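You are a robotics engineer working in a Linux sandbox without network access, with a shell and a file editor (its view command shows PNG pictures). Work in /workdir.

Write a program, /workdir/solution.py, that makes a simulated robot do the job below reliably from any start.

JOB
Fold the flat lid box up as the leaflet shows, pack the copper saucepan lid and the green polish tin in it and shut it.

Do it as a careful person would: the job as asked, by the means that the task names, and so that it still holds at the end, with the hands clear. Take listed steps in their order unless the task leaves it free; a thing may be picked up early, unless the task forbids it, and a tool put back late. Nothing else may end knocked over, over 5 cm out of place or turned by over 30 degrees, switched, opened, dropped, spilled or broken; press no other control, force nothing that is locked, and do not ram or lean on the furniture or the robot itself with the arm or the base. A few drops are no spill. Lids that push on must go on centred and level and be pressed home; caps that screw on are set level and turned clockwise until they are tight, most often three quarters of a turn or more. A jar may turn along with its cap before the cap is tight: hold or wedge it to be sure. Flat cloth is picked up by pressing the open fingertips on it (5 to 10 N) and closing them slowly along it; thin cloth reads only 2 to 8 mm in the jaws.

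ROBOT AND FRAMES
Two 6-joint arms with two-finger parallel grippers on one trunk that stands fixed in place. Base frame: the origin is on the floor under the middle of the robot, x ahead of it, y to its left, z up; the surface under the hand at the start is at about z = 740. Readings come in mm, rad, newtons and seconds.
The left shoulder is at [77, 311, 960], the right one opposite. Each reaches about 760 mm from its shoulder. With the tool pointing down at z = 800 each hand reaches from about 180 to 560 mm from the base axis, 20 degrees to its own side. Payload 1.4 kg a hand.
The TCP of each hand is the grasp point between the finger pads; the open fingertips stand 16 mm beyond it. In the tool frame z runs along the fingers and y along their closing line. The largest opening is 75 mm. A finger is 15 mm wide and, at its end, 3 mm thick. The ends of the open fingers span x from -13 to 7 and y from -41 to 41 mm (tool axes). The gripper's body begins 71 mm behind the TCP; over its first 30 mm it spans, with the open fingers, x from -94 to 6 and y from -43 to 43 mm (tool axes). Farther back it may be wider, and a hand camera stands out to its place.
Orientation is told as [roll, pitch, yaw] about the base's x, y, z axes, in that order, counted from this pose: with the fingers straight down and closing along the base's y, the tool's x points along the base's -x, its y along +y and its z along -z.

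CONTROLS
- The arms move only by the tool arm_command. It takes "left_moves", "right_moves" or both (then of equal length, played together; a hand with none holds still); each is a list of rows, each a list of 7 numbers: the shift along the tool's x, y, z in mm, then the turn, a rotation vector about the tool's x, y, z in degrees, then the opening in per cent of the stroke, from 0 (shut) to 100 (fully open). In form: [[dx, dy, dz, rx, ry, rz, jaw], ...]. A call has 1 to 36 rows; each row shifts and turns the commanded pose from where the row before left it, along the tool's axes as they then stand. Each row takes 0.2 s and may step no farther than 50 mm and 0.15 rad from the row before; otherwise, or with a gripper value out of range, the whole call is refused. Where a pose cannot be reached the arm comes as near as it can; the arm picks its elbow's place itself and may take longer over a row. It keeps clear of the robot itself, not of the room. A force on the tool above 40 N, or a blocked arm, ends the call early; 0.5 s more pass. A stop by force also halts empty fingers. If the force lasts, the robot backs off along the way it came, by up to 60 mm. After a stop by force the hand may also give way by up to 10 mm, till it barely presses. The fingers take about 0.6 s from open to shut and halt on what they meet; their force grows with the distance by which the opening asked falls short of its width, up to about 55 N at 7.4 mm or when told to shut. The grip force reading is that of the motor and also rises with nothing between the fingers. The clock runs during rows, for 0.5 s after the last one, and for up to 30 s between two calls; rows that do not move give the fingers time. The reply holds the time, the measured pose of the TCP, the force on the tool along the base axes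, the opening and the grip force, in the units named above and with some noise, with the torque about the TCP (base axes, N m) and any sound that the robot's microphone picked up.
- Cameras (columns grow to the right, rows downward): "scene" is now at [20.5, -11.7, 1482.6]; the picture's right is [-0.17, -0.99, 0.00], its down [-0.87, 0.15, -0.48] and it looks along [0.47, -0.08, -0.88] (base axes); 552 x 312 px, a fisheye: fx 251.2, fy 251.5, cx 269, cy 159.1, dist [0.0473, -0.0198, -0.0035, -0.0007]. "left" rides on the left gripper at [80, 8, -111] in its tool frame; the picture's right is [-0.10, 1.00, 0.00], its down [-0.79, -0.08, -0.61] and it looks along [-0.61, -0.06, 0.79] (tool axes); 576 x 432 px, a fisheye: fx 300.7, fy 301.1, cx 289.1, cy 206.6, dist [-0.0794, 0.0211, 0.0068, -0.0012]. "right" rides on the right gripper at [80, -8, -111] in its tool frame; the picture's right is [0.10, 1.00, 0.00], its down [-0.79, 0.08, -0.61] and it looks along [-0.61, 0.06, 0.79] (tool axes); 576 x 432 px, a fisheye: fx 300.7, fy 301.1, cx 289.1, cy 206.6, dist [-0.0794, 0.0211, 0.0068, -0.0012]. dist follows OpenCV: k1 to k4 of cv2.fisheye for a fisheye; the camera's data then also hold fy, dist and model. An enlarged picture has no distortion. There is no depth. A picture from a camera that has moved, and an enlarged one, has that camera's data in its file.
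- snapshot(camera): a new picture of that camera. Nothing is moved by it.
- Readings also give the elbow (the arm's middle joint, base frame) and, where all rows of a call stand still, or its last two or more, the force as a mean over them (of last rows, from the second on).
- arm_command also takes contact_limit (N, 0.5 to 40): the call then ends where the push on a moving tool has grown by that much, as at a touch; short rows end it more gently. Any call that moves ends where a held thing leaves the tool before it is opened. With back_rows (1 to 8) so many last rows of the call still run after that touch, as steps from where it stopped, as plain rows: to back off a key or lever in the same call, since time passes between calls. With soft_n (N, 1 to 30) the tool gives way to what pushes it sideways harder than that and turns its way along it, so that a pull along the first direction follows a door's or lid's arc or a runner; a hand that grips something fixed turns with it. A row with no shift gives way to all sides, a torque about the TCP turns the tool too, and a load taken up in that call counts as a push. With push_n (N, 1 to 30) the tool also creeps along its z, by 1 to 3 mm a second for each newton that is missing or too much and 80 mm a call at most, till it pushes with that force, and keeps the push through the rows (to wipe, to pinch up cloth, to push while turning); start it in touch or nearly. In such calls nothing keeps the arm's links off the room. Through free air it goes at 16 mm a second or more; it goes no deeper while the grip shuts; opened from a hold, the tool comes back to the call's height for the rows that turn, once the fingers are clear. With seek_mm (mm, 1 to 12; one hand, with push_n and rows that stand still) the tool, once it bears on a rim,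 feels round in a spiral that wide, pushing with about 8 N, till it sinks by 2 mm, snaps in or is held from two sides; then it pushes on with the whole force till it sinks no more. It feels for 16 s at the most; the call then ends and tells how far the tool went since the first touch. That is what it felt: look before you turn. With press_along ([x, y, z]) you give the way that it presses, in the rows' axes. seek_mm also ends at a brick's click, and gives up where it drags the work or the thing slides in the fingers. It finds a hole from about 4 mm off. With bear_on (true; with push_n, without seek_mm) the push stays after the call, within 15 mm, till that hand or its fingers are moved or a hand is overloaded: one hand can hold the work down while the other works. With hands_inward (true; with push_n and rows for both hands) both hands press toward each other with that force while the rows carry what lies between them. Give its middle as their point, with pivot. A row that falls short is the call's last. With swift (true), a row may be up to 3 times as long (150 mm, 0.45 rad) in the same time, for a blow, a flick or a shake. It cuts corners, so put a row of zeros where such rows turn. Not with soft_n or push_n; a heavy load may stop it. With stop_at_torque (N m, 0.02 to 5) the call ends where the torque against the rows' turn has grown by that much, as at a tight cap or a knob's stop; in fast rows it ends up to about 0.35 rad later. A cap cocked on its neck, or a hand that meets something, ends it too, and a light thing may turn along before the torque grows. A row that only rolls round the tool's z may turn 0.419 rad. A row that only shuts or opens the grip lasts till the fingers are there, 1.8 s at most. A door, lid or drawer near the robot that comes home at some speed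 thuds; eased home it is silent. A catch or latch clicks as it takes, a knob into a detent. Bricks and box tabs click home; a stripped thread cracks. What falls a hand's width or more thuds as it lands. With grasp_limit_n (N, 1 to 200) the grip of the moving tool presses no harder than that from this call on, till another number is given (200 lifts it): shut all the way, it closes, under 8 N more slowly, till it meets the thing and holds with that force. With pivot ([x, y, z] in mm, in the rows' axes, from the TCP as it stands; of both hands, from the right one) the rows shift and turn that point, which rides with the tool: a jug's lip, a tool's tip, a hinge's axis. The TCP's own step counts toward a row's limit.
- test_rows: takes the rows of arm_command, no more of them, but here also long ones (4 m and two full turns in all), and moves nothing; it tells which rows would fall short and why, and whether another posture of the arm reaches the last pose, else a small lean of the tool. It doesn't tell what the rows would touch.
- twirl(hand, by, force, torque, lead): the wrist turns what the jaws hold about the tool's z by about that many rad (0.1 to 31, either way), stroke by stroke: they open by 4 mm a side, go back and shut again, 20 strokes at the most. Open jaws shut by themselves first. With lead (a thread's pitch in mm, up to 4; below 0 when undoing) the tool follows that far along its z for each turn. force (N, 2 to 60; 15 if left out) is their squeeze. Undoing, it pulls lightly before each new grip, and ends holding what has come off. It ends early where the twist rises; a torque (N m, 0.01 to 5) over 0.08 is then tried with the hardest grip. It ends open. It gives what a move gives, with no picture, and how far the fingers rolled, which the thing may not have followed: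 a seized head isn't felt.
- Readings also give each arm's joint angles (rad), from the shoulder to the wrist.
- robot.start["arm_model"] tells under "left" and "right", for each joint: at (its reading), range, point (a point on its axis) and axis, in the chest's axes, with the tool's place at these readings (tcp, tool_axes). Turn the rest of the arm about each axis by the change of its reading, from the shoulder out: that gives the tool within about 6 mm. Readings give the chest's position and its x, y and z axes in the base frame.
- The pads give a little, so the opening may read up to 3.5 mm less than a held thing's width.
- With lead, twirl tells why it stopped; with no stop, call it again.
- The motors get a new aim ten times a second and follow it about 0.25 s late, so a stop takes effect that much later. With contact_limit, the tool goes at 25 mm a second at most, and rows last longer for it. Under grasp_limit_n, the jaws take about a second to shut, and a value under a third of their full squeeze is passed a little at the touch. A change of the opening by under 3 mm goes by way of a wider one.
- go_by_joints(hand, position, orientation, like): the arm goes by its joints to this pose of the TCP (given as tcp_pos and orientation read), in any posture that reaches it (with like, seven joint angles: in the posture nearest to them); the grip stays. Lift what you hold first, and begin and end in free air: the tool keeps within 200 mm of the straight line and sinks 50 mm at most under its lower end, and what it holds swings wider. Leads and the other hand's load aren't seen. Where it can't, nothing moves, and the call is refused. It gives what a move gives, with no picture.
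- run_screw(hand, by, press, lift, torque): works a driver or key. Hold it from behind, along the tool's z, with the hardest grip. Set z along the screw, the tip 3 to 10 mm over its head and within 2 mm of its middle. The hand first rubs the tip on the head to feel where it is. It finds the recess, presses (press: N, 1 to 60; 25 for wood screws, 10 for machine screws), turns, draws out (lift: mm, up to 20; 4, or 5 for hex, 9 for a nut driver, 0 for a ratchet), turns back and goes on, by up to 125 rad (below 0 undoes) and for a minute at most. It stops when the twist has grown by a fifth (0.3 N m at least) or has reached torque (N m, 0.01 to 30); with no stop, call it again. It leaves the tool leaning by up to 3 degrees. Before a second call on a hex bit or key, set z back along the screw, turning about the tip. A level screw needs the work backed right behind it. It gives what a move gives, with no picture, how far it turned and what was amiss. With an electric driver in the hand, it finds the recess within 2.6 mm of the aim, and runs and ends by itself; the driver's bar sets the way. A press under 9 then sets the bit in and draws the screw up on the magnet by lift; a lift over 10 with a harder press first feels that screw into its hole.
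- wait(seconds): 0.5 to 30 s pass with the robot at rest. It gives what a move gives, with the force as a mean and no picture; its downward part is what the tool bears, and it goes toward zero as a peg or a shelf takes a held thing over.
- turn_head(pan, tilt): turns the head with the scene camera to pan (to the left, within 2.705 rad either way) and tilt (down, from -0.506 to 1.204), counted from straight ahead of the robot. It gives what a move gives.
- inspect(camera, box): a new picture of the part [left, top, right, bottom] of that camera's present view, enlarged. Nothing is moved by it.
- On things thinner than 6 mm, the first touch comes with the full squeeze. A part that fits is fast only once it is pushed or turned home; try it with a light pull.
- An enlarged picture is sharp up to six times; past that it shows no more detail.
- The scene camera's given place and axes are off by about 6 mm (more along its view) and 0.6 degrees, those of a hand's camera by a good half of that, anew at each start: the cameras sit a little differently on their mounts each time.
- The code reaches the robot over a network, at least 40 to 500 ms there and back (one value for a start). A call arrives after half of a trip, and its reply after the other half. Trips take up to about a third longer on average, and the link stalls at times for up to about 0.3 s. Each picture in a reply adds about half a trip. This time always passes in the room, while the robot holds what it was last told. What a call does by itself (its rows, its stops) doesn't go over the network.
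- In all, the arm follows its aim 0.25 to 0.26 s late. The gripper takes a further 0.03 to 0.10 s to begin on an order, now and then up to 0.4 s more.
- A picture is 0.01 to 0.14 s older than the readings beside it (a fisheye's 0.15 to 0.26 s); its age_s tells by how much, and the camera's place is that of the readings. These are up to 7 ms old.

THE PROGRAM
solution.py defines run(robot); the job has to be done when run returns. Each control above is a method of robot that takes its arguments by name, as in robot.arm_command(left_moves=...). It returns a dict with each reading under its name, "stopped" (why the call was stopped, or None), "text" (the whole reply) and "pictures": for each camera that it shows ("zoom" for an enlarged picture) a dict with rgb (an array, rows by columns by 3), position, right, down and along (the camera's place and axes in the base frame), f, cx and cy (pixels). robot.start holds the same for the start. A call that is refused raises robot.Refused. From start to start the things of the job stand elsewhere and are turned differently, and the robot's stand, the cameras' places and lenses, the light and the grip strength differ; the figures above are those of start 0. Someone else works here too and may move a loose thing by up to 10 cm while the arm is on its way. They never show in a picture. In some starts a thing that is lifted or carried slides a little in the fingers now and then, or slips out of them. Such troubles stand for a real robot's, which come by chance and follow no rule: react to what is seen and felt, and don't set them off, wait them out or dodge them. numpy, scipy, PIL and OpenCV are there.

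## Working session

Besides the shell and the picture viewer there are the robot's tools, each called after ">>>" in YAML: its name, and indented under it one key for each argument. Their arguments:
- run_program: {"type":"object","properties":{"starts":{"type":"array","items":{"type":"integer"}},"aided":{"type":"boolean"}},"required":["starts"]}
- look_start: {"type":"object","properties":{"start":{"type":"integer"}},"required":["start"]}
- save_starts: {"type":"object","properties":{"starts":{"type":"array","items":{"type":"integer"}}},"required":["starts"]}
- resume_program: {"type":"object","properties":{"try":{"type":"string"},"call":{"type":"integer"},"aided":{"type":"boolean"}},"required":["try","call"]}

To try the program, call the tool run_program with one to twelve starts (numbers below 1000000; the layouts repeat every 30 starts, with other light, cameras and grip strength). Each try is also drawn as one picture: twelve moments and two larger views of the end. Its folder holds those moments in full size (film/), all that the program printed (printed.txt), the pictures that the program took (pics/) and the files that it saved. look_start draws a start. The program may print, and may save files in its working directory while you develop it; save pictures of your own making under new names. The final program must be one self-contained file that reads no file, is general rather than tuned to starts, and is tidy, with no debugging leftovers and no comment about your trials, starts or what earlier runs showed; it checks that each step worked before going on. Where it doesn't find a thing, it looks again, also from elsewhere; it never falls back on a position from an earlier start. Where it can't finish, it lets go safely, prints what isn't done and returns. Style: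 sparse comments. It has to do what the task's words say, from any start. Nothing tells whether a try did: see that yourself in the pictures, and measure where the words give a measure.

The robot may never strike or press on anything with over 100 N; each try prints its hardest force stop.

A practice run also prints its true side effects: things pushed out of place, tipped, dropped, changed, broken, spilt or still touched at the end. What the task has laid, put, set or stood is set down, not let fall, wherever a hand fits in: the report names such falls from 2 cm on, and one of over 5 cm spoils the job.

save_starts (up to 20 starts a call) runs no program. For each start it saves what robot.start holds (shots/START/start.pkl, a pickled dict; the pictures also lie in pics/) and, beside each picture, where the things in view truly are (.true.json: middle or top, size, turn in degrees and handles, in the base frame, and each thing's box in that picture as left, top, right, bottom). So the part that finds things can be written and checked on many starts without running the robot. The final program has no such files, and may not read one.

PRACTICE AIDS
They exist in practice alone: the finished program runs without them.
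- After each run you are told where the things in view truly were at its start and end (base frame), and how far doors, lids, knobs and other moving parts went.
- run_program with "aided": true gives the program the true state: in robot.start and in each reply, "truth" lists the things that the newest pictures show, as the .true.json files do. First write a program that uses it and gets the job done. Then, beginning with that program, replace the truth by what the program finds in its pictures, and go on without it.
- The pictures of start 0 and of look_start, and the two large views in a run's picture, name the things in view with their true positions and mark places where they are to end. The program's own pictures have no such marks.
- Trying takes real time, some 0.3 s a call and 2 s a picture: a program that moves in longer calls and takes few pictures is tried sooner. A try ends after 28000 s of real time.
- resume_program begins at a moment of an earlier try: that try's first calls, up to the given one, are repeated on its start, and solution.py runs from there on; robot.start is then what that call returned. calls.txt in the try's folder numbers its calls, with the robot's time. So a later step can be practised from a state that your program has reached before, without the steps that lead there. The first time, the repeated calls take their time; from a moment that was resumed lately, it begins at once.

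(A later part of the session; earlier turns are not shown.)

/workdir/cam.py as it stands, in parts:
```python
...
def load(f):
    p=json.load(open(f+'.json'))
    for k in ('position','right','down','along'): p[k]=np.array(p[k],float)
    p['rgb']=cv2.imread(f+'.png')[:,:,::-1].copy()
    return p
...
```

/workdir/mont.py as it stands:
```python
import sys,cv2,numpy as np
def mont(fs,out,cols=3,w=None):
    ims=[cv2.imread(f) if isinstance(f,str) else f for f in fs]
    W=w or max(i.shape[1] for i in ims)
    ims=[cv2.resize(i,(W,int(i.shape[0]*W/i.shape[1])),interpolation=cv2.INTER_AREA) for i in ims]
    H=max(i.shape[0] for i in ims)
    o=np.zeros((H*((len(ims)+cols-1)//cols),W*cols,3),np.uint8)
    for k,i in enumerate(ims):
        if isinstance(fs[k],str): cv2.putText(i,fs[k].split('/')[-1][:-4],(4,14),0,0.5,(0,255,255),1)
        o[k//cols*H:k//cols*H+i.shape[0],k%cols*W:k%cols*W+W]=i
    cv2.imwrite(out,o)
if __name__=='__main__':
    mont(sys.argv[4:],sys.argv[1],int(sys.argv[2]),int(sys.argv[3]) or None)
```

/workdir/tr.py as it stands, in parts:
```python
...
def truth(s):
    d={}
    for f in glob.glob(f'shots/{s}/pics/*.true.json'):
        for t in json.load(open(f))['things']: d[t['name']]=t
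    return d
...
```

```bash
cd /workdir && cat src/ways.py src/job1.py
```

```text
SIGN = {'left': -1, 'right': 1}
OTHER = {'left': 'right', 'right': 'left'}


def sin(degrees):
    return math.sin(math.radians(degrees))


def cos(degrees):
    return math.cos(math.radians(degrees))


def frame(x, z):
    return np.column_stack([x, np.cross(z, x), z])


# Way points in the frame of the box: (tip, axes, opening in mm[, force[, its offset from the tip]]).
def in_room(place, hand, tip, axes, opening, force=None, offset=0 * Z):
    R = turn(Z, place[2])
    point = vec(*place[:2], TABLE) + R @ tip, R @ axes, opening / 0.75
    return point if force is None else pushing(hand, point, R @ force, R @ offset)


def ease(points):
    """How far (about mm) the hands stay from the ends of their reach, the trunk and each other."""
    room, balls = [], []
    for hand, (tip, axes, jaw) in points.items():
        q, spare = inverse(hand, tip - axes @ TIP, axes)
        balls.append(arm_balls(hand, tip, axes, jaw))
        near = balls[-1][:104]
        trunk = np.hypot(np.maximum(near[:, 0] - 145, 0), np.maximum(near[:, 2] - 893, 0)) - near[:, 3]
        room += [spare, 120 * np.minimum(q - LIMITS[:, 0], LIMITS[:, 1] - q).min(), trunk.min() - 15]
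    return min(room + [gap(*balls) - 10] if len(balls) > 1 else room)


def pinch_point(edge, out, axes, roll, width=75, lift=0, press=0, opening=75):
    S = turn(np.cross(out, Z), roll)
    inner = vec(*edge, 3 + lift + 3 * sin(roll)) - min(68.5, width) * out
    return inner + S @ out * width / 2, S @ axes, opening, -press * Z - 2 * (roll > 0) * out, -S @ out * width / 2


def stroke_point(s, v, axes, angle, opening=75, radius=55.5, lift=0, push=0, bend=0):
    S, along, across = turn(Y, 3 * s), vec(s * cos(angle), 0, sin(angle)), vec(-s * sin(angle), 0, cos(angle))
    half = S @ X * s * opening / 2
    return vec(s * 101.5, v, 1.5 + lift) + radius * along - half, S @ axes, opening, bend * across - push * along, half


def ear_point(s, t, angle, radius=44, lift=0, bend=0):
    """The outer, open finger low on an ear."""
    along, across = vec(-s * sin(angle), t * cos(angle), 0), vec(-s * cos(angle), -t * sin(angle), 0)
    axes = turn(Y, s * np.interp(angle, (60, 130), (6, -12))) @ tool(-90 * t, 40, 90 * t)
    half = -37.5 * s * axes[:, 1] * -t
    return vec(s * 103.5, t * 83.3, 19 + lift) + radius * along - (1.4 + 5.5 * sin(max(angle, 0))) * across - half, axes, 75, bend * across, half


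def wall_point(u, angle, radius, lean, lift=0, push=0, bend=0):
    """The lower, open finger under the front wall."""
    axes = tool(0, lean, -90)
    half = -37.5 * axes[:, 1]
    return vec(u, -86.6 - radius * cos(angle), 2.5 + lift + radius * sin(angle)) - half, axes, 75, vec(0, push + bend * sin(angle), bend * cos(angle)), half


def roll_point(u, angle, lean, opening=0, radius=38, bend=0):
    """The finger nearer the box on the inner wall, which is turned over by `angle`."""
    axes, along, across = tool(0, lean, -90), vec(0, sin(angle), cos(angle)), vec(0, cos(angle), -sin(angle))
    half = opening / 2 * axes[:, 1]
    return vec(u, -86.6 + 6.7 * sin(angle / 2), 56.6 + 6.7 * cos(angle / 2)) + radius * along - 1.4 * across - half, axes, opening, bend * across, half


def side_grip(hand, s, v, lean, opening=0, lift=0, press=0):
    g = SIGN[hand]
    return vec(s * (101.5 + opening / 6), v, 24 + lift), tool(90 * g, lean, -90 * g), opening, -press * Z


def wall_grip(u, opening=0, lift=0, tilt=0, press=0):
    S = turn(X, tilt)
    return vec(u, -88, lift) + S @ vec(0, 4.8, 24), S @ tool(0), opening, -press * Z


def ray(degrees):
    return vec(0, cos(degrees), sin(degrees))


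def on_lid(back, lid, along, inward=0):
    return vec(0, 86.6, 1.5) + 55 * ray(back) + along * ray(back + lid) + inward * ray(back + lid + 90)


def flap_grip(back, lid, flap, opening=0, out=0, slant=20, u=30):
    d, S = ray(back + lid + flap), turn(ray(back + lid + flap + 90), slant)
    return on_lid(back, lid, 163.1) + 22 * d + u * X + out * S @ d, S @ frame(-X, -d), opening


def wing_grip(back, lid, s, angle, opening=0, out=0):
    a = ray(back + lid)
    S = turn(a, -s * angle)
    axes = S @ turn(ray(back + lid + 90), -3 * s) @ frame(-s * X, -a)
    return on_lid(back, lid, 126) + s * 97.2 * X + S @ X * s * 33 - out * axes[:, 2], axes, opening


def lid_push(back, lid, along, opening, push=0, away=0, lift=0):
    """The upper finger on the lid's outside; the lower one ends behind the back wall."""
    axes, n = tool(0, np.interp(back + lid, (60, 120, 160), (53, 56, 44)), 90), ray(back + lid + 90)
    axes = turn(Z, 15 - opening / 5) @ axes
    half = -opening / 2 * axes[:, 1]
    return on_lid(back, lid, along, -3) + vec(0, away, lift) - half, axes, opening, push * n, half


def front_stop(away=0, lift=0, push=0):
    return vec(0, -90 - away, 40 + lift), tool(0, 50, -90), 0, push * Y


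def back_stop(away=0, lift=0, push=0):
    axes = tool(0, 10, 90)
    half = -37.5 * axes[:, 1]
    return vec(0, 92 + away, 36 + lift) - half, axes, 75, -push * Y, half + 20 * Z


def flap_hold(gape, inset, roll=26, above=0, push=0, press=0):
    """One finger on top of the lid, the other on the flap."""
    axes = tool(0, roll - gape, -90)
    half = -37.5 * axes[:, 1]
    return on_lid(90, 90 - gape, 163.1 - inset, -1.4 - above) + half, axes, 75, push * Y - press * Z, -half if press else half

    def go(self, **ways):
        self.arms.play(**{k: [in_room(self.place, k, *p) for p in way] if k in HANDS else way for k, way in ways.items()})
        show(self.arms, '', *[h for h in HANDS if h in ways])

    def trim(self, hand, point, times=2, settle=0):
        """Make up for what the soft arm has given way."""
        for _ in range(times):
            miss = in_room(self.place, hand, *point[:3])[0] - self.arms.tip(hand)[0]
            self.arms.play(speed=50, settle=settle, **{hand: [self.arms.shifted(hand, np.clip(miss, (-10, -10, -4), 10))]})
            show(self.arms, 'trim', hand)

    def opening(self, hand):
        return self.arms.now[hand + '_opening']

    def hold(self, hand, u, v, axes, newtons=15):
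        self.go(**{hand: [(vec(u, v, w), axes, 0) for w in (100, 20, 11, 6, 3)] + [(vec(u, v, 3), axes, 0, -Z * newtons * k) for k in (0.3, 0.6, 0.9)]})
        self.arms.press(**{hand: newtons})
        self.held = in_room(self.place, hand, vec(u, v, 3), axes, 0)

    def release(self, hand):
        p, R, j = self.held
        self.arms.play(**{hand: [(p + 3 * Z, R, j), (p + 100 * Z, R, j)]})

    def true_place(self):
        c = self.robot.truth['flat lid box']; self.place = vec(*c['centre'][:2], c['yaw'])

    def prise(self, hand, edge, out, axes, rolls):
        """Pinch a flat edge against a fingertip that presses the card down, and roll it up off the table."""
        a = self.arms

        def point(*how, **more):
            return pinch_point(edge, out, axes, *how, **more)
        self.go(**{hand: [point(-3, lift=w) for w in (80, 20, 10, 5, 1)] + [point(-3, press=n) for n in (5, 10, 15)]})
        before = a.aim(hand)[0][2]
        a.press(**{hand: 18})
        sunk = a.aim(hand)[0][2] - before
        for roll in rolls:
            self.go(settle=1, grasp_limit_n=13, **{hand: [point(-3, 70, sunk, 15, 0)]})
            width = self.opening(hand)
            self.go(**{hand: [point(r, width, sunk, 15, 0) for r in np.linspace(0, roll, 8)]})
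            self.go(settle=8, **{hand: [point(roll, width, sunk, 15, 0)]})
            self.go(**{hand: [point(roll, 75, sunk, 10), point(-3, 75, 1), point(-3, 75, sunk, 8), point(-3, 75, sunk, 15)]})
        self.go(grasp_limit_n=200, **{hand: [point(-3, lift=3), point(-3, lift=80)]})

    def fold_side(self, s, hand):
        g = SIGN[hand]
        self.prise(hand, (157 * s, -45 * g), s * X, tool(90 * g, 4, -90 * g), (14, 18))
        self.true_place()

        def point(*how, **more):
            return stroke_point(s, -55 * g, tool(90 * g, 12, -90 * g), *how, **more)
        self.go(**{hand: [point(0, radius=64, lift=80)]})
        self.hold(OTHER[hand], -20 * s, 65 * g, tool(-80 * g, 25, 90 * g))
        self.go(**{hand: [point(0, radius=64, lift=w) for w in (20, 8, 3, 1)] + [point(0, lift=0), point(0, lift=0, push=5)]})
        self.go(**{hand: [point(t, push=5.5, bend=t / 10) for t in (4, 8, 14, 20, 28, 35)]
                   + [point(50, 60, 54, push=3, bend=3.5), point(70, 40, 50, bend=4), point(90, 22, 46, bend=4.5)]})
        self.go(**{hand: [point(t, 22, 43, 1.5, bend=t / 22) for t in (105, 120, 135)]})
        self.trim(hand, point(140, 22, 42, 1.5), 3, 4)
        self.go(**{hand: [point(90, 22, 48), point(65, 22, 62), point(65, 22, 62, 45)]})
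        self.release(OTHER[hand])
        self.park(OTHER[hand])

    def fold_ears(self, t, hand):
        self.park(OTHER[hand])
        self.go(**{hand: [ear_point(1, t, -28, 50, 70)]})
        self.hold(OTHER[hand], 0, -50 * t, tool(90 * t, 30, -90 * t))
        for s in (1, -1):
            def point(*how, **more):
                return ear_point(s, t, *how, **more)
            self.go(speed=120, **{hand: [point(-28, 50, 70), point(-28, 50)] + [point(a, bend=a / 70) for a in (0, 25)]})
            self.go(speed=120, **{hand: [point(a, bend=a / 70) for a in (50, 75, 100)]})
            self.go(speed=120, **{hand: [point(a, bend=a / 70) for a in (115, 125)]})
            self.trim(hand, point(135), 2, 7)
            self.go(**{hand: [point(100), point(60), point(60, lift=70)]})
        self.release(OTHER[hand])

    def raise_front(self, u=20, s=-1):
        hand = 'right'

        def grip(*how):
            return side_grip('left', s, 30, 32, *how)
        self.go(left=[grip(50, 70), grip(50)], right=[wall_point(u, 0, 132, 50, 60), wall_point(u, 0, 132, 50, 12)])
        self.go(left=[grip(0)], settle=2)
        self.go(left=[grip(0, 30)], right=[wall_point(u, 0, 132, 50, w) for w in (6, 3)])
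        self.trim(hand, wall_point(u, 0, 132, 50, 2), 1)
        self.go(speed=60, right=[wall_point(u, 0, 104, 50, 2, 1)])
        self.go(speed=40, left=[grip(0, 3), grip(0, 0, 6), grip(0, 0, 12)])
        self.go(speed=80, **{hand: [wall_point(u, a, r, lean, 0, 1, b) for a, r, lean, b in ((8, 96, 50, 1), (18, 80, 50, 2), (30, 60, 50, 3), (42, 48, 45, 3.5))]})
        self.go(speed=80, **{hand: [wall_point(u, a, 47, lean, 0, 0, b) for a, lean, b in ((60, 38, 4), (75, 30, 4.5), (90, 25, 5))]})
        self.trim(hand, wall_point(u, 90, 47, 25), 2, 5)
        self.go(**{hand: [wall_point(u, 65, 55, 25), wall_point(u, 45, 70, 35), wall_point(u, 50, 135, 35)]})

    def roll_front(self, u=20):
        hand = 'right'
        self.go(**{hand: [(vec(u, -200, 110), tool(0, 35, -90), 0), (vec(u, -195, 65), tool(0, 35, -90), 0)]})
        self.go(speed=80, **{hand: [(vec(u, -150, 68), tool(0, 35, -90), 0), (vec(u, -120, 85), tool(0, 30, -90), 0), roll_point(u, 0, 25, 0, 32, 2)]})
        self.go(speed=80, **{hand: [roll_point(u, a, 25 - a / 8, 0, 34, 2 + a / 35) for a in (25, 50, 75)]})
        self.trim(hand, roll_point(u, 75, 15, 0, 34), 1)
        self.robot.snapshot(camera='right')
        self.go(speed=50, **{hand: [roll_point(u, 75, 15 * (1 - k), 75 * k, 34, 4) for k in (0.2, 0.4, 0.6, 0.8, 1)]})
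        self.go(speed=50, **{hand: [roll_point(u, a, 0, 75, 36, 4.5) for a in (90, 105, 120)]})
        self.trim(hand, roll_point(u, 125, 0, 75, 38), 1)
        self.robot.snapshot(camera='right')
        self.go(left=[side_grip('left', -1, 30, 32, *k) for k in ((0,), (50,), (50, 70))])
        self.park('left')
        mark(self, 'straddle')
        for o, w in ((55, 30), (35, 24), (20, 22), (0, 22)):
            self.go(speed=30, **{hand: [(vec(u, -83.2, w), tool(0), o)]})
        self.robot.snapshot(camera='right')
        self.go(**{hand: [(vec(u, -83.2, 22), tool(0), 50)]})
        self.go(**{hand: [(vec(u, -83.2, 110), tool(0), 75)]})

    def press_front(self):
        axes = tool(90, 10, -90)
        self.go(right=[(vec(0, -81, w), axes, 0) for w in (110, 75, 65, 60)] + [(vec(0, -81, 58), axes, 0, -n * Z) for n in (4, 8)])
        self.go(right=[(vec(0, -81, 58), axes, 0, -n * Z) for n in (12, 16)])
        self.go(right=[(vec(0, -81, w), axes, 0) for w in (62, 100)])

    def true_lid(self):
        self.eyes.look('scene')
        return [self.robot.truth['flat lid box ' + n]['now'] for n in ('back wall', 'lid')]

    def carry(self, place):
        self.go(right=[wall_grip(0, 50, 70), wall_grip(0, 50)])
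        self.go(right=[wall_grip(0)], settle=2)
        self.shift(place)

    def shift(self, place):
        self.go(right=[wall_grip(0, 0, 3)])
        self.place = place
        self.go(speed=80, right=[wall_grip(0, 0, 3), wall_grip(0), wall_grip(0, press=6), wall_grip(0, press=14)])
        self.true_lid(); self.true_place()

    def raise_lid(self):
        self.go(left=[lid_push(14.5, 0, 250)])
        self.go(right=[wall_grip(0, 0, 4, 0), wall_grip(0, 0, 4, 19)], settle=2)
        self.true_lid(); say(self.robot.angles(), self.robot.truth['flat lid box lid flap']['centre'])
        self.go(speed=120, left=[lid_push(19, 0, 175)])
        self.go(left=[lid_push(19, 5, 180), lid_push(21, 10, 183), lid_push(26, 18, 180)], right=[wall_grip(0, 0, 4, 0), wall_grip(0), wall_grip(0, press=12)])
        self.go(speed=120, left=[lid_push(*k) for k in ((34, 24, 160), (42, 32, 140), (52, 42, 135), (60, 52, 135, 0, 1))], settle=10)
        self.true_lid(); say(self.robot.angles())
        self.go(speed=100, left=[lid_push(*k) for k in ((55, 38, 110), (58, 32, 60, 0, 1), (68, 30, 20, 0, 2), (80, 30, 10, 0, 4), (91, 30, 10, 0, 5))], settle=20)
        self.true_lid(); say(self.robot.angles())
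        self.go(left=[lid_push(65, 26, 30), lid_push(44, 26, 70, 20), lid_push(44, 26, 200, 40)])

    def fold_wing(self, s):
        lid = vec(*self.true_lid()); say(self.robot.angles()); self.true_place()
        self.go(left=[wing_grip(*lid, s, 0, 75, 100)])
        self.go(left=[wing_grip(*lid, s, 0, 75)])
        self.go(left=[wing_grip(*lid, s, 0)], settle=2)
        for a in (40, 80, 120, 140, 150):
            self.bear(left=[wing_grip(*lid, s, a - 20 * (a < 130)), wing_grip(*lid, s, a)])
        self.bear(left=[wing_grip(*lid, s, 160)], settle=15)
        self.robot.snapshot(camera='left'); self.true_lid(); say(self.robot.angles())
        self.bear(left=[wing_grip(*lid, s, a) for a in (140, 120, 100, 88)] + [wing_grip(*lid, s, 88, 20), wing_grip(*lid, s, 88, 20, 100)])

    def fold_flap(self):
        lid = vec(*self.true_lid())
        low = vec(0, 35)

        def point(*how):
            return flap_grip(*how, slant=37, u=10)
        self.go(left=[point(*lid, 0, 75, 80)])
        self.go(left=[point(*lid, 0, 75)])
        self.go(left=[point(*lid, 0)], settle=2)
        self.bear(left=[point(*(lid + (low - lid) * k), 137 * k) for k in (0.2, 0.4, 0.6, 0.8, 1)], settle=15)
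        self.bear(left=[point(4, 42, 105), point(7, 50, 77), point(7, 50, 77, 30), point(7, 50, 77, 30, 55), point(10, 60, 20, 30, 90)])

    def let_go_wall(self):
        self.go(right=[wall_grip(0), wall_grip(0, 50), wall_grip(0, 50, 70)])

    def close_lid(self):
        back, lid = self.true_lid(); self.true_place(); say(self.robot.angles())
        self.go(right=[front_stop(30, 60), front_stop(30)], left=[lid_push(10, 50, 12, 0, 0, 110, 110), lid_push(10, 50, 12, 0, 0, 50, 15)])
        self.go(speed=90, right=[front_stop(2)], left=[lid_push(10, 50, 12, 0, 0, 30), lid_push(10, 50, 12, 0)])
        self.go(speed=70, left=[lid_push(30, 50, 12, 10, 2), lid_push(55, 52, 12, 25, 3.5)], right=[front_stop(push=n) for n in (1.5, 3)])
        self.true_lid()
        self.go(speed=50, left=[lid_push(78, 53, 16, 42, 4.5), lid_push(88, 56, 28, 55, 5)], right=[front_stop(push=4)])
        self.true_lid()
        self.go(speed=50, left=[lid_push(88, 60, 45, 70, 4), lid_push(88, 64, 52, 75, 3)], right=[front_stop(push=2)], settle=5)
        self.true_lid()
        self.go(right=[front_stop(40), front_stop(70, 70), flap_hold(23, 35, 29, above=40)])
        self.true_lid(); self.true_place()
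        mark(self, 'ajar')

    def tuck_flap(self):
        self.go(speed=80, right=[flap_hold(23, 35, 29)])
        self.go(speed=120, left=[lid_push(90, 62, 25, 75, 0, 7, 14), back_stop(12, 45), back_stop(12), back_stop(4)])
        self.true_lid(); say(self.robot.angles())
        mark(self, 'held')
        self.go(speed=50, right=[flap_hold(23, 58, 29), flap_hold(23, 70, 29, push=2)], left=[back_stop(4), back_stop(4, push=1)])
        self.go(speed=50, right=[flap_hold(23, 80, 29, push=4)], left=[back_stop(4, push=3)], settle=2)
        self.true_lid(); self.eyes.zoom(self.round_box())
        self.bear(speed=40, right=[flap_hold(17, 80, 29, push=4)])
        self.bear(speed=40, right=[flap_hold(12, 80, 25, push=4)])
        self.true_lid(); self.eyes.zoom(self.round_box()); self.robot.snapshot(camera='right')
        self.bear(speed=40, right=[flap_hold(12, 70, 21), flap_hold(11, 50, 18)], left=[back_stop(4)])
        self.bear(speed=40, right=[flap_hold(8, 35, 8), flap_hold(2, 30, -5)], left=[back_stop(6)])
        self.bear(speed=40, right=[flap_hold(0, 30, -8, press=7)], settle=15)
        self.bear(speed=60, right=[flap_hold(0, 30, -8, 10), flap_hold(0, 30, -8, 80)], left=[back_stop(10), back_stop(20, 80)])
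        self.park(*HANDS)
        self.robot.wait(seconds=10)
        self.true_lid(); self.eyes.zoom(self.round_box()); say(self.robot.angles())

    def round_box(self):
        return np.array([self.at(u, v, w, DOWN)[0] for u in (-130, 130) for v in (-110, 130) for w in (0, 200)])

    def crease_back_ears(self):
        for s in (1, -1):
            def point(*how, **more):
                return ear_point(s, 1, *how, **more)
            self.go(speed=120, left=[point(50, lift=70), point(50)] + [point(a, bend=a / 70) for a in (75, 100, 120, 140, 155)])
            self.trim('left', point(165), 2, 7)
            self.go(left=[point(135), point(100), point(70), point(70, lift=70)])

    def bear(self, **ways):
        for _ in range(4):
            try:
                return self.go(**ways)
            except Stopped as why:
                if 'left the tool' not in str(why):
                    raise
                ways = {k: way[-1:] if k in HANDS else way for k, way in ways.items()}
```

```bash
cd /workdir && cat exp.py; echo ------; cat plan.py; echo -----; cat tr.py; cat ortho.py; ls runs | tail -45; ls shots/0 shots/0/pics; python3 -c "
import json
for t in json.load(open('shots/0/pics/000_scene.true.json')): print(t)
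" | cut -c1-420
```

```text
def go(job, a, robot):
    job.tuck_flap()
------
for f in ('kin','mot','vis','ways'): exec(open(f'src/{f}.py').read())
np.set_printoptions(precision=0,suppress=True,linewidth=200)
def E(place,**p): return ease({h:in_room(vec(*place),h,*w) for h,w in p.items()})
def check(place,tag='',**p):
    s=tag; B={}
    for h,w in p.items():
        tip,S,j=in_room(vec(*place),h,*w)
        q,sp=inverse(h,tip-S@TIP,S); B[h]=arm_balls(h,tip,S,j)
        m=np.minimum(q-LIMITS[:,0],LIMITS[:,1]-q)
        s+=f' {h[0]} q{np.degrees(q)} lim{np.degrees(m.min()):.0f} spare{sp:.0f} low{(B[h][70:,2]-B[h][70:,3]).min()-740:.0f} minx{(B[h][:100,0]-B[h][:100,3]).min():.0f}'
    if len(B)==2: s+=f" gap{gap(B['left'],B['right']):.0f}"
    print(s.replace('. ',' '),f'ease{E(place,**p):.0f}')
def table(f,xs=(350,380,410,440),ys=(100,50,0,-50,-100),yaws=(-20,-10,0,10,20)):
    print('  x   '+' | '.join(f'yaw{a:4d} y={ys[0]}..{ys[-1]}'.ljust(4*len(ys)+0) for a in yaws))
    for x in xs: print(x,' ',' | '.join(''.join(f'{max(-99,f((x,y,a))):4.0f}' for y in ys) for a in yaws))
TRAY={'side+':90,'side-':90,'front ear+':90,'front ear-':90,'back ear+':72,'back ear-':72,'front':90,'top':90,'inner':90}
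def polydist(P,poly):
    poly=np.array(poly,float); a=poly; b=np.roll(poly,-1,0); d=b-a
    r=P[:,None,:2]-a; t=np.clip((r*d).sum(-1)/(d*d).sum(-1),0,1)
    dist=np.linalg.norm(r-t[...,None]*d,axis=-1).min(1)
    inside=((d[:,0]*r[...,1]-d[:,1]*r[...,0])>=0).all(1)
    return np.hypot(np.where(inside,0,dist),P[:,2])
def clear(hand,w,ang,lim=6):
    tip,S,j=in_room(vec(0,0,0),hand,*w[:3]); B=hand_balls(hand,j); C=B[:,:3]@S.T+tip-S@TIP; out=[]
    for n,(R,t) in panel_poses(vec(0,0,0),{**TRAY,**ang}).items():
        d=polydist((C-t)@R,PANELS[n][3])-B[:,3]-1.4
        for nm,sl in (('A',slice(0,35)),('B',slice(35,70)),('body',slice(70,94)),('cam',slice(94,101))):
            i=d[sl].argmin()+sl.start
            if d[i]<lim: out.append(f'{n}/{nm}(x{B[i,0]:.0f},z{B[i,2]:.0f}):{d[i]:.0f}')
    low=(C[:,2]-B[:,3]).min()-TABLE
    if low<lim: out.append(f'table:{low:.0f}')
    return ' '.join(out)
-----
import json,glob
def truth(s):
    d={}
    for f in glob.glob(f'shots/{s}/pics/*.true.json'):
        for t in json.load(open(f))['things']: d[t['name']]=t
    return d
if __name__=='__main__':
  import pickle
  for s in range(30):
    d=truth(s); st=pickle.load(open(f'shots/{s}/start.pkl','rb'))
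    print('---',s, st['left_tcp_pos'], st['right_tcp_pos'], st['chest position'], st['head pan, tilt'])
    for n,t in d.items():
        if 'moves' not in t: print('  ',n,t.get('centre',t.get('top')),t['size'],t['yaw'],t.get('foot_top_z'))
import sys,pickle
for f in ('kin','mot','vis','eye'): exec(open(f'src/{f}.py').read())
ims=[]
for s in map(int,sys.argv[1:]):
    st=pickle.load(open(f'shots/{s}/start.pkl','rb')); cam=Camera(st['pictures']['scene'])
    gx,gy=np.meshgrid(np.arange(900,100,-3.5),np.arange(750,-650,-3.5),indexing='ij')
    im=sample(cam.rgb,cam.project(np.stack([gx,gy,0*gx+TABLE],-1))).copy()
    for p in flat_outline(390,-20,-5)[0]: im[int((900-p[0])/3.5),int((750-p[1])/3.5)]=(255,0,0)
    cv2.putText(im,str(s),(5,20),0,0.7,(255,255,0),2); ims.append(im)
cv2.imwrite('pics/b.png',np.vstack([np.hstack(ims[i:i+4]) for i in range(0,len(ims),4)])[...,::-1])
010_start22
011_start21
012_start1
012_start21
012_start22
013_start1
014_start1
015_start1
016_start1
017_start1
018_start1
019_start1
020_start1
021_start1
022_start1
023_start1
024_start1
025_start1
026_start1
027_start1
028_start21
029_start1
030_start1
031_start1
032_start21
033_start21
034_start21
035_start21
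036_start21
037_start21
038_start21
039_start21
040_start21
041_start21
042_start21
043_start21
044_start21
045_start21
046_start21
047_start21
048_start21
049_start21
050_start21
051_start21
052_start21
shots/0:
pics
start.pkl

shots/0/pics:
000_left.json
000_left.png
000_left.true.json
000_right.json
000_right.png
000_right.true.json
000_scene.json
000_scene.png
000_scene.true.json
time_s
things
```

View /workdir/start0/pics/000_scene.png

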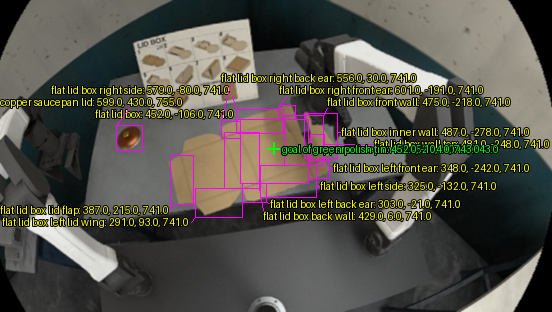

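```bash
cd /workdir && python3 -c "
from tr import truth
import pickle
for s in range(30):
    d=truth(s); st=pickle.load(open(f'shots/{s}/start.pkl','rb'))
    o=''
    for n,t in d.items():
        if 'moves' not in t: 
            c=t.get('centre',t.get('top')); o+=f\" {n.split()[-1]}({c[0]:.0f},{c[1]:.0f},{t['yaw']:.0f})\"
    print(s,o, [round(x,2) for x in st['head pan, tilt']], st['chest position'])
d=truth(21)
for n,t in d.items(): print(n,t)
" | cut -c1-330; cat runs/049_start21/printed.txt | head -30; ls runs/049_start21
```

```text
0  box(452,-106,11) lid(599,430,-57) inside(452,-104,11) tin(643,-286,-33) [-0.17, 1.07] [0.0, 0.0, 960.0]
1  box(333,-13,-8) lid(421,488,-132) inside(333,-11,-8) tin(524,-278,120) [0.37, 1.19] [-0.1, 0.1, 959.9]
2  box(457,-174,34) lid(578,359,-129) inside(456,-172,34) tin(411,-450,-179) [-0.34, 1.2] [-0.2, -0.0, 960.0]
3  box(491,97,-1) lid(557,531,-41) inside(491,98,-1) tin(393,-323,76) [-0.08, 0.64] [0.0, -0.1, 959.8]
4  box(435,12,16) lid(413,445,-160) inside(435,14,16) tin(550,-381,-140) [0.32, 1.2] [-0.2, 0.1, 960.0]
5  box(399,105,27) lid(507,529,114) inside(398,107,27) tin(354,-139,67) [0.1, 1.2] [-0.1, 0.0, 959.9]
6  box(364,-111,8) lid(351,386,-89) inside(364,-110,8) tin(282,-383,-31) [0.4, 0.85] [0.1, 0.1, 960.0]
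7  box(410,31,-24) lid(441,558,12) inside(411,33,-24) tin(308,-210,103) [0.19, 1.04] [-0.1, 0.1, 959.9]
8  box(476,86,-11) lid(428,511,98) inside(477,88,-11) tin(494,-330,39) [0.18, 0.97] [-0.0, -0.1, 960.0]
9  box(509,12,28) lid(724,340,-136) inside(508,13,28) tin(601,-287,64) [-0.14, 0.94] [-0.0, 0.1, 959.9]
10  box(429,107,-27) lid(361,495,-86) inside(430,108,-27) tin(478,-234,-94) [0.68, 0.89] [-0.0, 0.0, 960.1]
11  box(431,17,-10) lid(451,428,-159) inside(431,19,-10) tin(602,-223,65) [0.26, 0.74] [0.2, -0.3, 959.9]
12  box(491,71,-1) lid(427,512,-132) inside(492,73,-1) tin(422,-285,-172) [0.32, 1.16] [0.0, 0.1, 960.0]
13  box(326,-13,14) lid(329,412,5) inside(325,-12,14) tin(259,-358,58) [-0.05, 1.04] [-0.1, 0.0, 960.0]
14  box(363,100,7) lid(516,495,-5) inside(363,101,7) tin(385,-284,93) [0.23, 0.86] [-0.1, 0.0, 960.1]
15  box(471,-157,-17) lid(429,416,-58) inside(472,-155,-17) tin(554,-455,112) [0.2, 1.2] [0.1, -0.2, 959.9]
16  box(449,-150,28) lid(377,382,116) inside(448,-148,28) tin(553,-483,15) [0.2, 1.2] [0.2, 0.0, 960.0]
17  box(412,-109,16) lid(407,410,61) inside(411,-108,16) tin(407,-403,111) [0.08, 1.06] [-0.1, -0.0, 960.3]
18  box(479,108,6) lid(607,599,-127) inside(479,110,6) tin(436,-167,66) [0.38, 1.17] [0.0, 0.0, 960.0]
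19  box(504,-27,33) lid(455,443,86) inside(503,-26,33) tin(562,-337,-51) [0.15, 0.7] [-0.1, -0.1, 960.0]
20  box(486,41,18) lid(504,495,114) inside(485,42,18) tin(505,-271,-50) [-0.18, 1.2] [-0.1, 0.0, 960.1]
21  box(379,-1,-12) lid(353,476,-112) inside(380,1,-12) tin(512,-229,-179) [0.39, 1.2] [0.0, -0.0, 960.1]
22  box(360,1,5) lid(578,376,148) inside(360,2,5) tin(387,-323,-176) [-0.15, 1.13] [-0.2, -0.1, 960.2]
23  box(483,128,-11) lid(396,625,-84) inside(483,129,-11) tin(371,-277,-165) [0.41, 1.2] [0.1, 0.1, 960.0]
24  box(505,-10,29) lid(604,366,104) inside(505,-9,29) tin(466,-371,124) [0.1, 0.62] [-0.2, 0.1, 959.8]
25  box(478,-24,7) lid(453,441,28) inside(478,-23,7) tin(624,-309,98) [0.45, 0.84] [0.1, -0.1, 959.9]
26  box(456,-29,-6) lid(444,472,-147) inside(456,-28,-6) tin(592,-218,67) [0.37, 0.98] [0.0, 0.0, 960.1]
27  box(475,-92,33) lid(475,375,-99) inside(474,-90,33) tin(580,-361,-69) [-0.35, 1.01] [-0.2, -0.0, 960.0]
28  box(505,-107,21) lid(415,317,-73) inside(504,-106,21) tin(433,-440,29) [-0.12, 1.06] [-0.0, 0.0, 959.9]
29  box(417,-74,-6) lid(493,387,-112) inside(417,-73,-6) tin(474,-357,-135) [0.26, 0.93] [-0.0, 0.0, 959.9]
flat lid box {'name': 'flat lid box', 'centre': [379.0, -1.0, 741.0], 'size': [203.0, 173.0, 3.0], 'yaw': -12.0, 'tilt': 0, 'foot_top_z': [740.0, 743.0], 'box': [42, 153, 126, 245]}
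copper saucepan lid {'name': 'copper saucepan lid', 'centre': [353.0, 476.0, 755.0], 'size': [110.0, 107.0, 30.0], 'yaw': -112.0, 'tilt': 0, 'foot_top_z': [740.0, 770.0], 'box': [269, 116, 345, 185]}
flat lid box inside {'name': 'flat lid box inside', 'top': [380.0, 1.0, 743.0], 'size': [176.0, 136.0], 'yaw': -12.0}
green polish tin {'name': 'green polish tin', 'centre': [512.0, -229.0, 749.0], 'size': [48.0, 48.0, 18.0], 'yaw': -179.0, 'tilt': 0, 'foot_top_z': [740.0, 758.0], 'box': [49, 244, 65, 262]}
flat lid box inner wall {'name': 'flat lid box inner wall', 'centre': [344.0, -173.0, 741.0], 'handles': [[340.0, -192.0, 741.0]], 'moves': 'turns', 'axis': [-0.98, 0.2, 0.0], 'pivot': [350.0, -146.0, 741.0], 'now': -0.0, 'shut_open': [90.0, 0.0], 'box': [17, 161, 58, 233]}
flat lid box wall top {'name': 'flat lid box wall top', 'centre': [350.0, -143.0, 741.0], 'moves': 'turns', 'axis': [-0.98, 0.2, 0.0], 'pivot': [351.0, -140.0, 741.0], 'now': -0.0, 'shut_open': [90.0, 0.0], 'box': [28, 161, 59, 233]}
flat lid box left lid wing {'name': 'flat lid box left lid wing', 'centre': [309.0, 245.0, 741.0], 'handles': [[295.0, 261.0, 741.0]], 'moves': 'turns', 'axis': [0.2, 0.98, 0.0], 'pivot': [329.0, 237.0, 741.0], 'now': 0.0, 'shut_open': [90.0, 0.0], 'box': [121, 133, 201, 167]}
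flat lid box lid flap {'name': 'flat lid box lid flap', 'centre': [445.0, 320.0, 741.0], 'handles': [[449.0, 336.0, 741.0]], 'moves': 'turns', 'axis': [0.98, -0.2, 0.0], 'pivot': [441.0, 297.0, 741.0], 'now': 0.0, 'shut_open': [90.0, 0.0], 'box': [203, 165, 240, 251]}
flat lid box front wall {'name': 'flat lid box front wall', 'centre': [357.0, -113.0, 741.0], 'moves': 'turns', 'axis': [-0.98, 0.2, 0.0], 'pivot': [362.0, -86.0, 741.0], 'now': -0.0, 'shut_open': [90.0, 0.0], 'box': [28, 158, 73, 236]}
flat lid box left front ear {'name': 'flat lid box left front ear', 'centre': [230.0, -85.0, 741.0], 'handles': [[237.0, -110.0, 741.0]], 'moves': 'turns', 'axis': [-0.98, 0.2, 0.0], 'pivot': [236.0, -56.0, 741.0], 'now': -0.0, 'shut_open': [90.0, 0.0], 'box': [22, 139, 45, 166]}
flat lid box right front ear {'name': 'flat lid box right front ear', 'centre': [483.0, -137.0, 741.0], 'handles': [[474.0, -158.0, 741.0]], 'moves': 'turns', 'axis': [-0.98, 0.2, 0.0], 'pivot': [490.0, -109.0, 741.0], 'now': -0.0, 'shut_open': [90.0, 0.0], 'box': [59, 234, 81, 252]}
flat lid box lid {'name': 'flat lid box lid', 'centre': [424.0, 218.0, 741.0], 'moves': 'turns', 'axis': [0.98, -0.2, 0.0], 'pivot': [408.0, 138.0, 741.0], 'now': 0.0, 'shut_open': [90.0, 0.0], 'box': [119, 158, 206, 249]}
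flat lid box left back ear {'name': 'flat lid box left back ear', 'centre': [276.0, 135.0, 741.0], 'handles': [[291.0, 155.0, 741.0]], 'moves': 'turns', 'axis': [0.98, -0.2, 0.0], 'pivot': [269.0, 107.0, 741.0], 'now': 0.0, 'shut_open': [90.0, 0.0], 'box': [86, 130, 122, 163]}
calls.txt
film
film.png
log.pkl
out.txt
pics
printed.txt
solution.py
state_end.pkl
state_flap.pkl
```

```bash
cd /workdir && ls runs/012_start1/pics | head -8; python3 mont.py pics/a.png 2 900 runs/012_start1/pics/00[12]_scene.png runs/012_start22/pics/001_scene.png shots/9/pics/000_scene.png shots/3/pics/000_scene.png 2>&1 | tail -2
```

```text
000_left.json
000_left.png
000_right.json
000_right.png
000_scene.json
000_scene.png
005_scene.json
005_scene.png
                             ^^^^^^^
AttributeError: 'NoneType' object has no attribute 'shape'
```

View /workdir/pics/a.png

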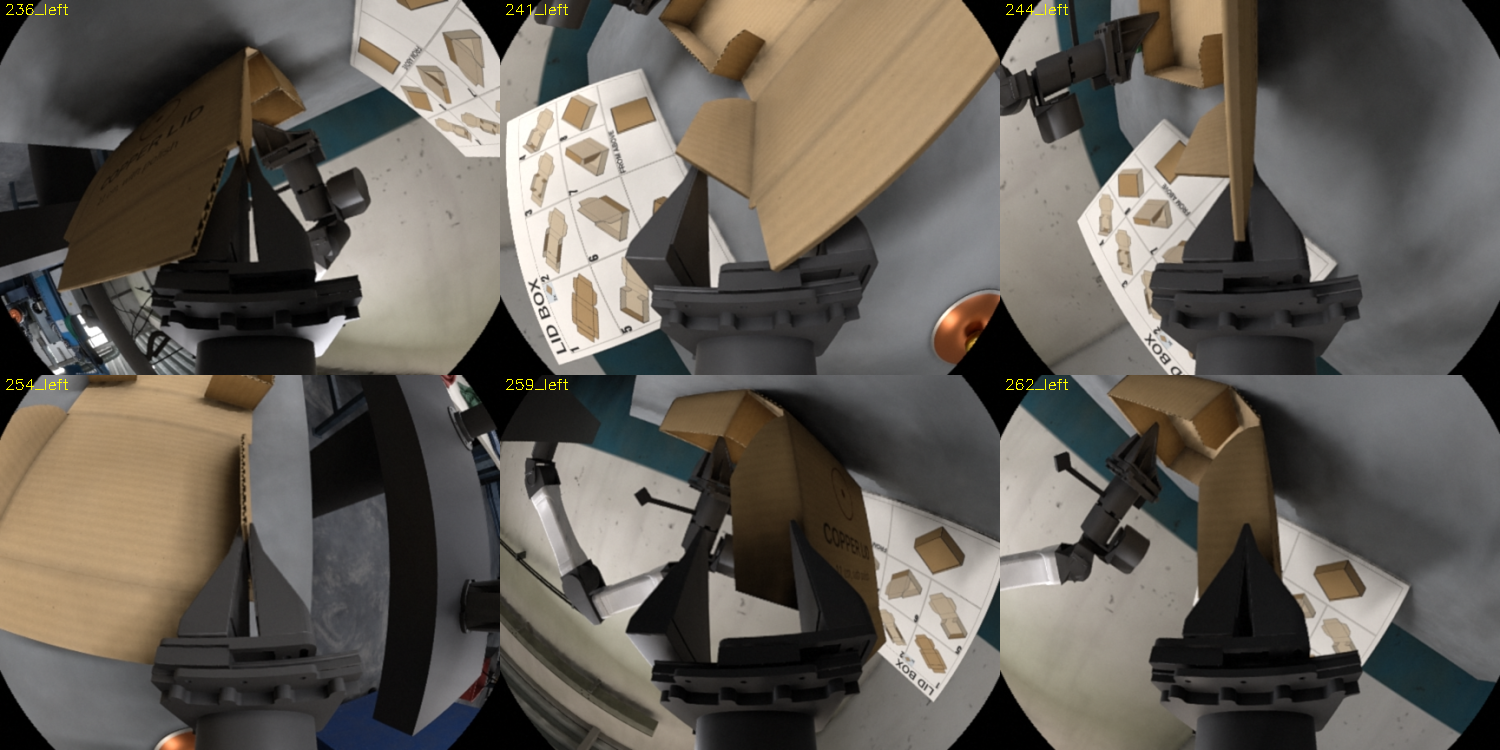

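```bash
cd /workdir && python3 mont.py pics/a.png 2 750 runs/012_start1/pics/005_scene.png runs/012_start22/pics/005_scene.png shots/9/pics/000_scene.png shots/3/pics/000_scene.png 2>&1 | tail -2
```

```text
                             ^^^^^^^
AttributeError: 'NoneType' object has no attribute 'shape'
```

View /workdir/pics/a.png

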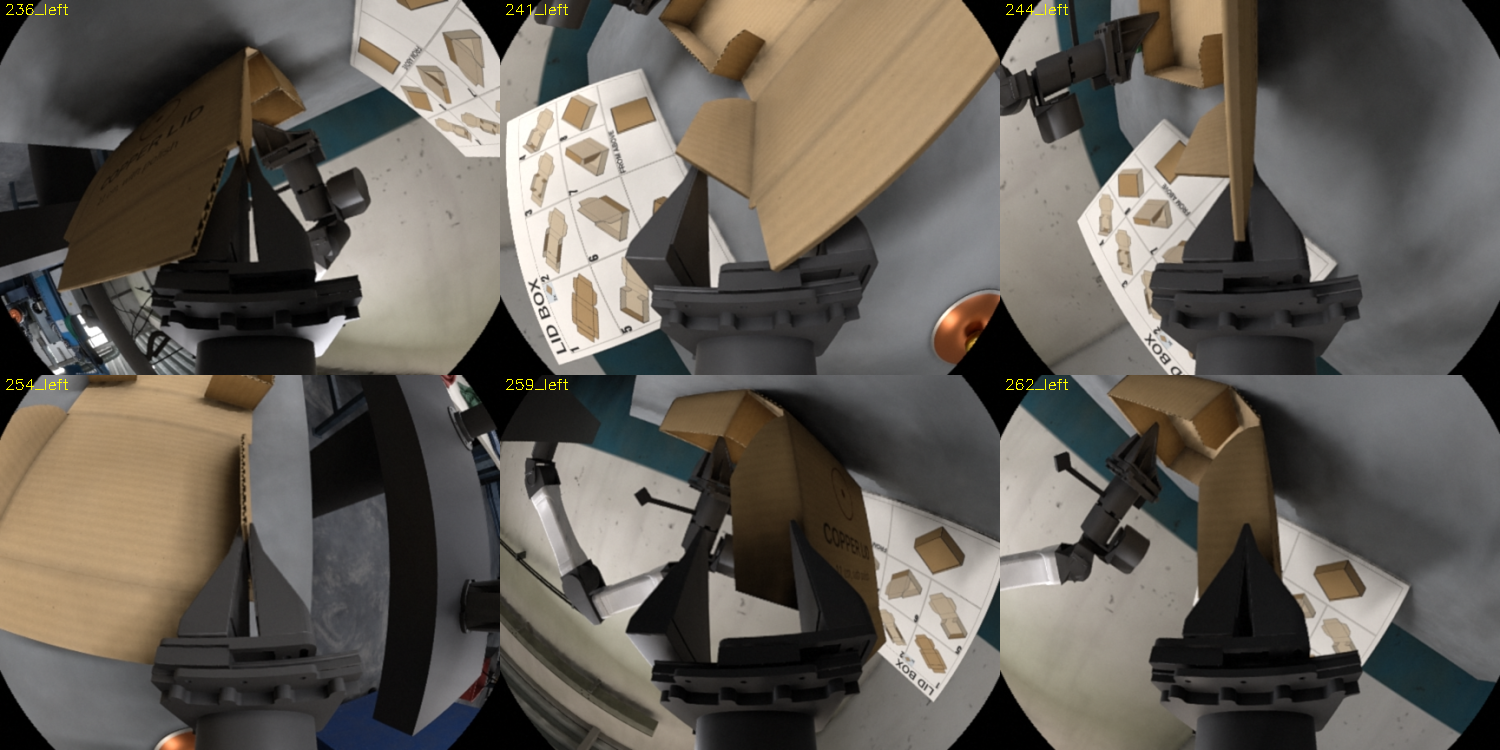

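```bash
cd /workdir && ls runs/012_start*/pics/*scene.png && python3 mont.py pics/a.png 2 700 $(ls runs/012_start1/pics/*scene.png | sed -n 2p) $(ls runs/012_start22/pics/*scene.png | sed -n 2p) shots/9/pics/000_scene.png shots/3/pics/000_scene.png && echo ok
```

```text
runs/012_start1/pics/000_scene.png
runs/012_start1/pics/005_scene.png
runs/012_start1/pics/040_scene.png
runs/012_start21/pics/000_scene.png
runs/012_start21/pics/004_scene.png
runs/012_start21/pics/038_scene.png
runs/012_start22/pics/000_scene.png
runs/012_start22/pics/004_scene.png
runs/012_start22/pics/038_scene.png
ok
```

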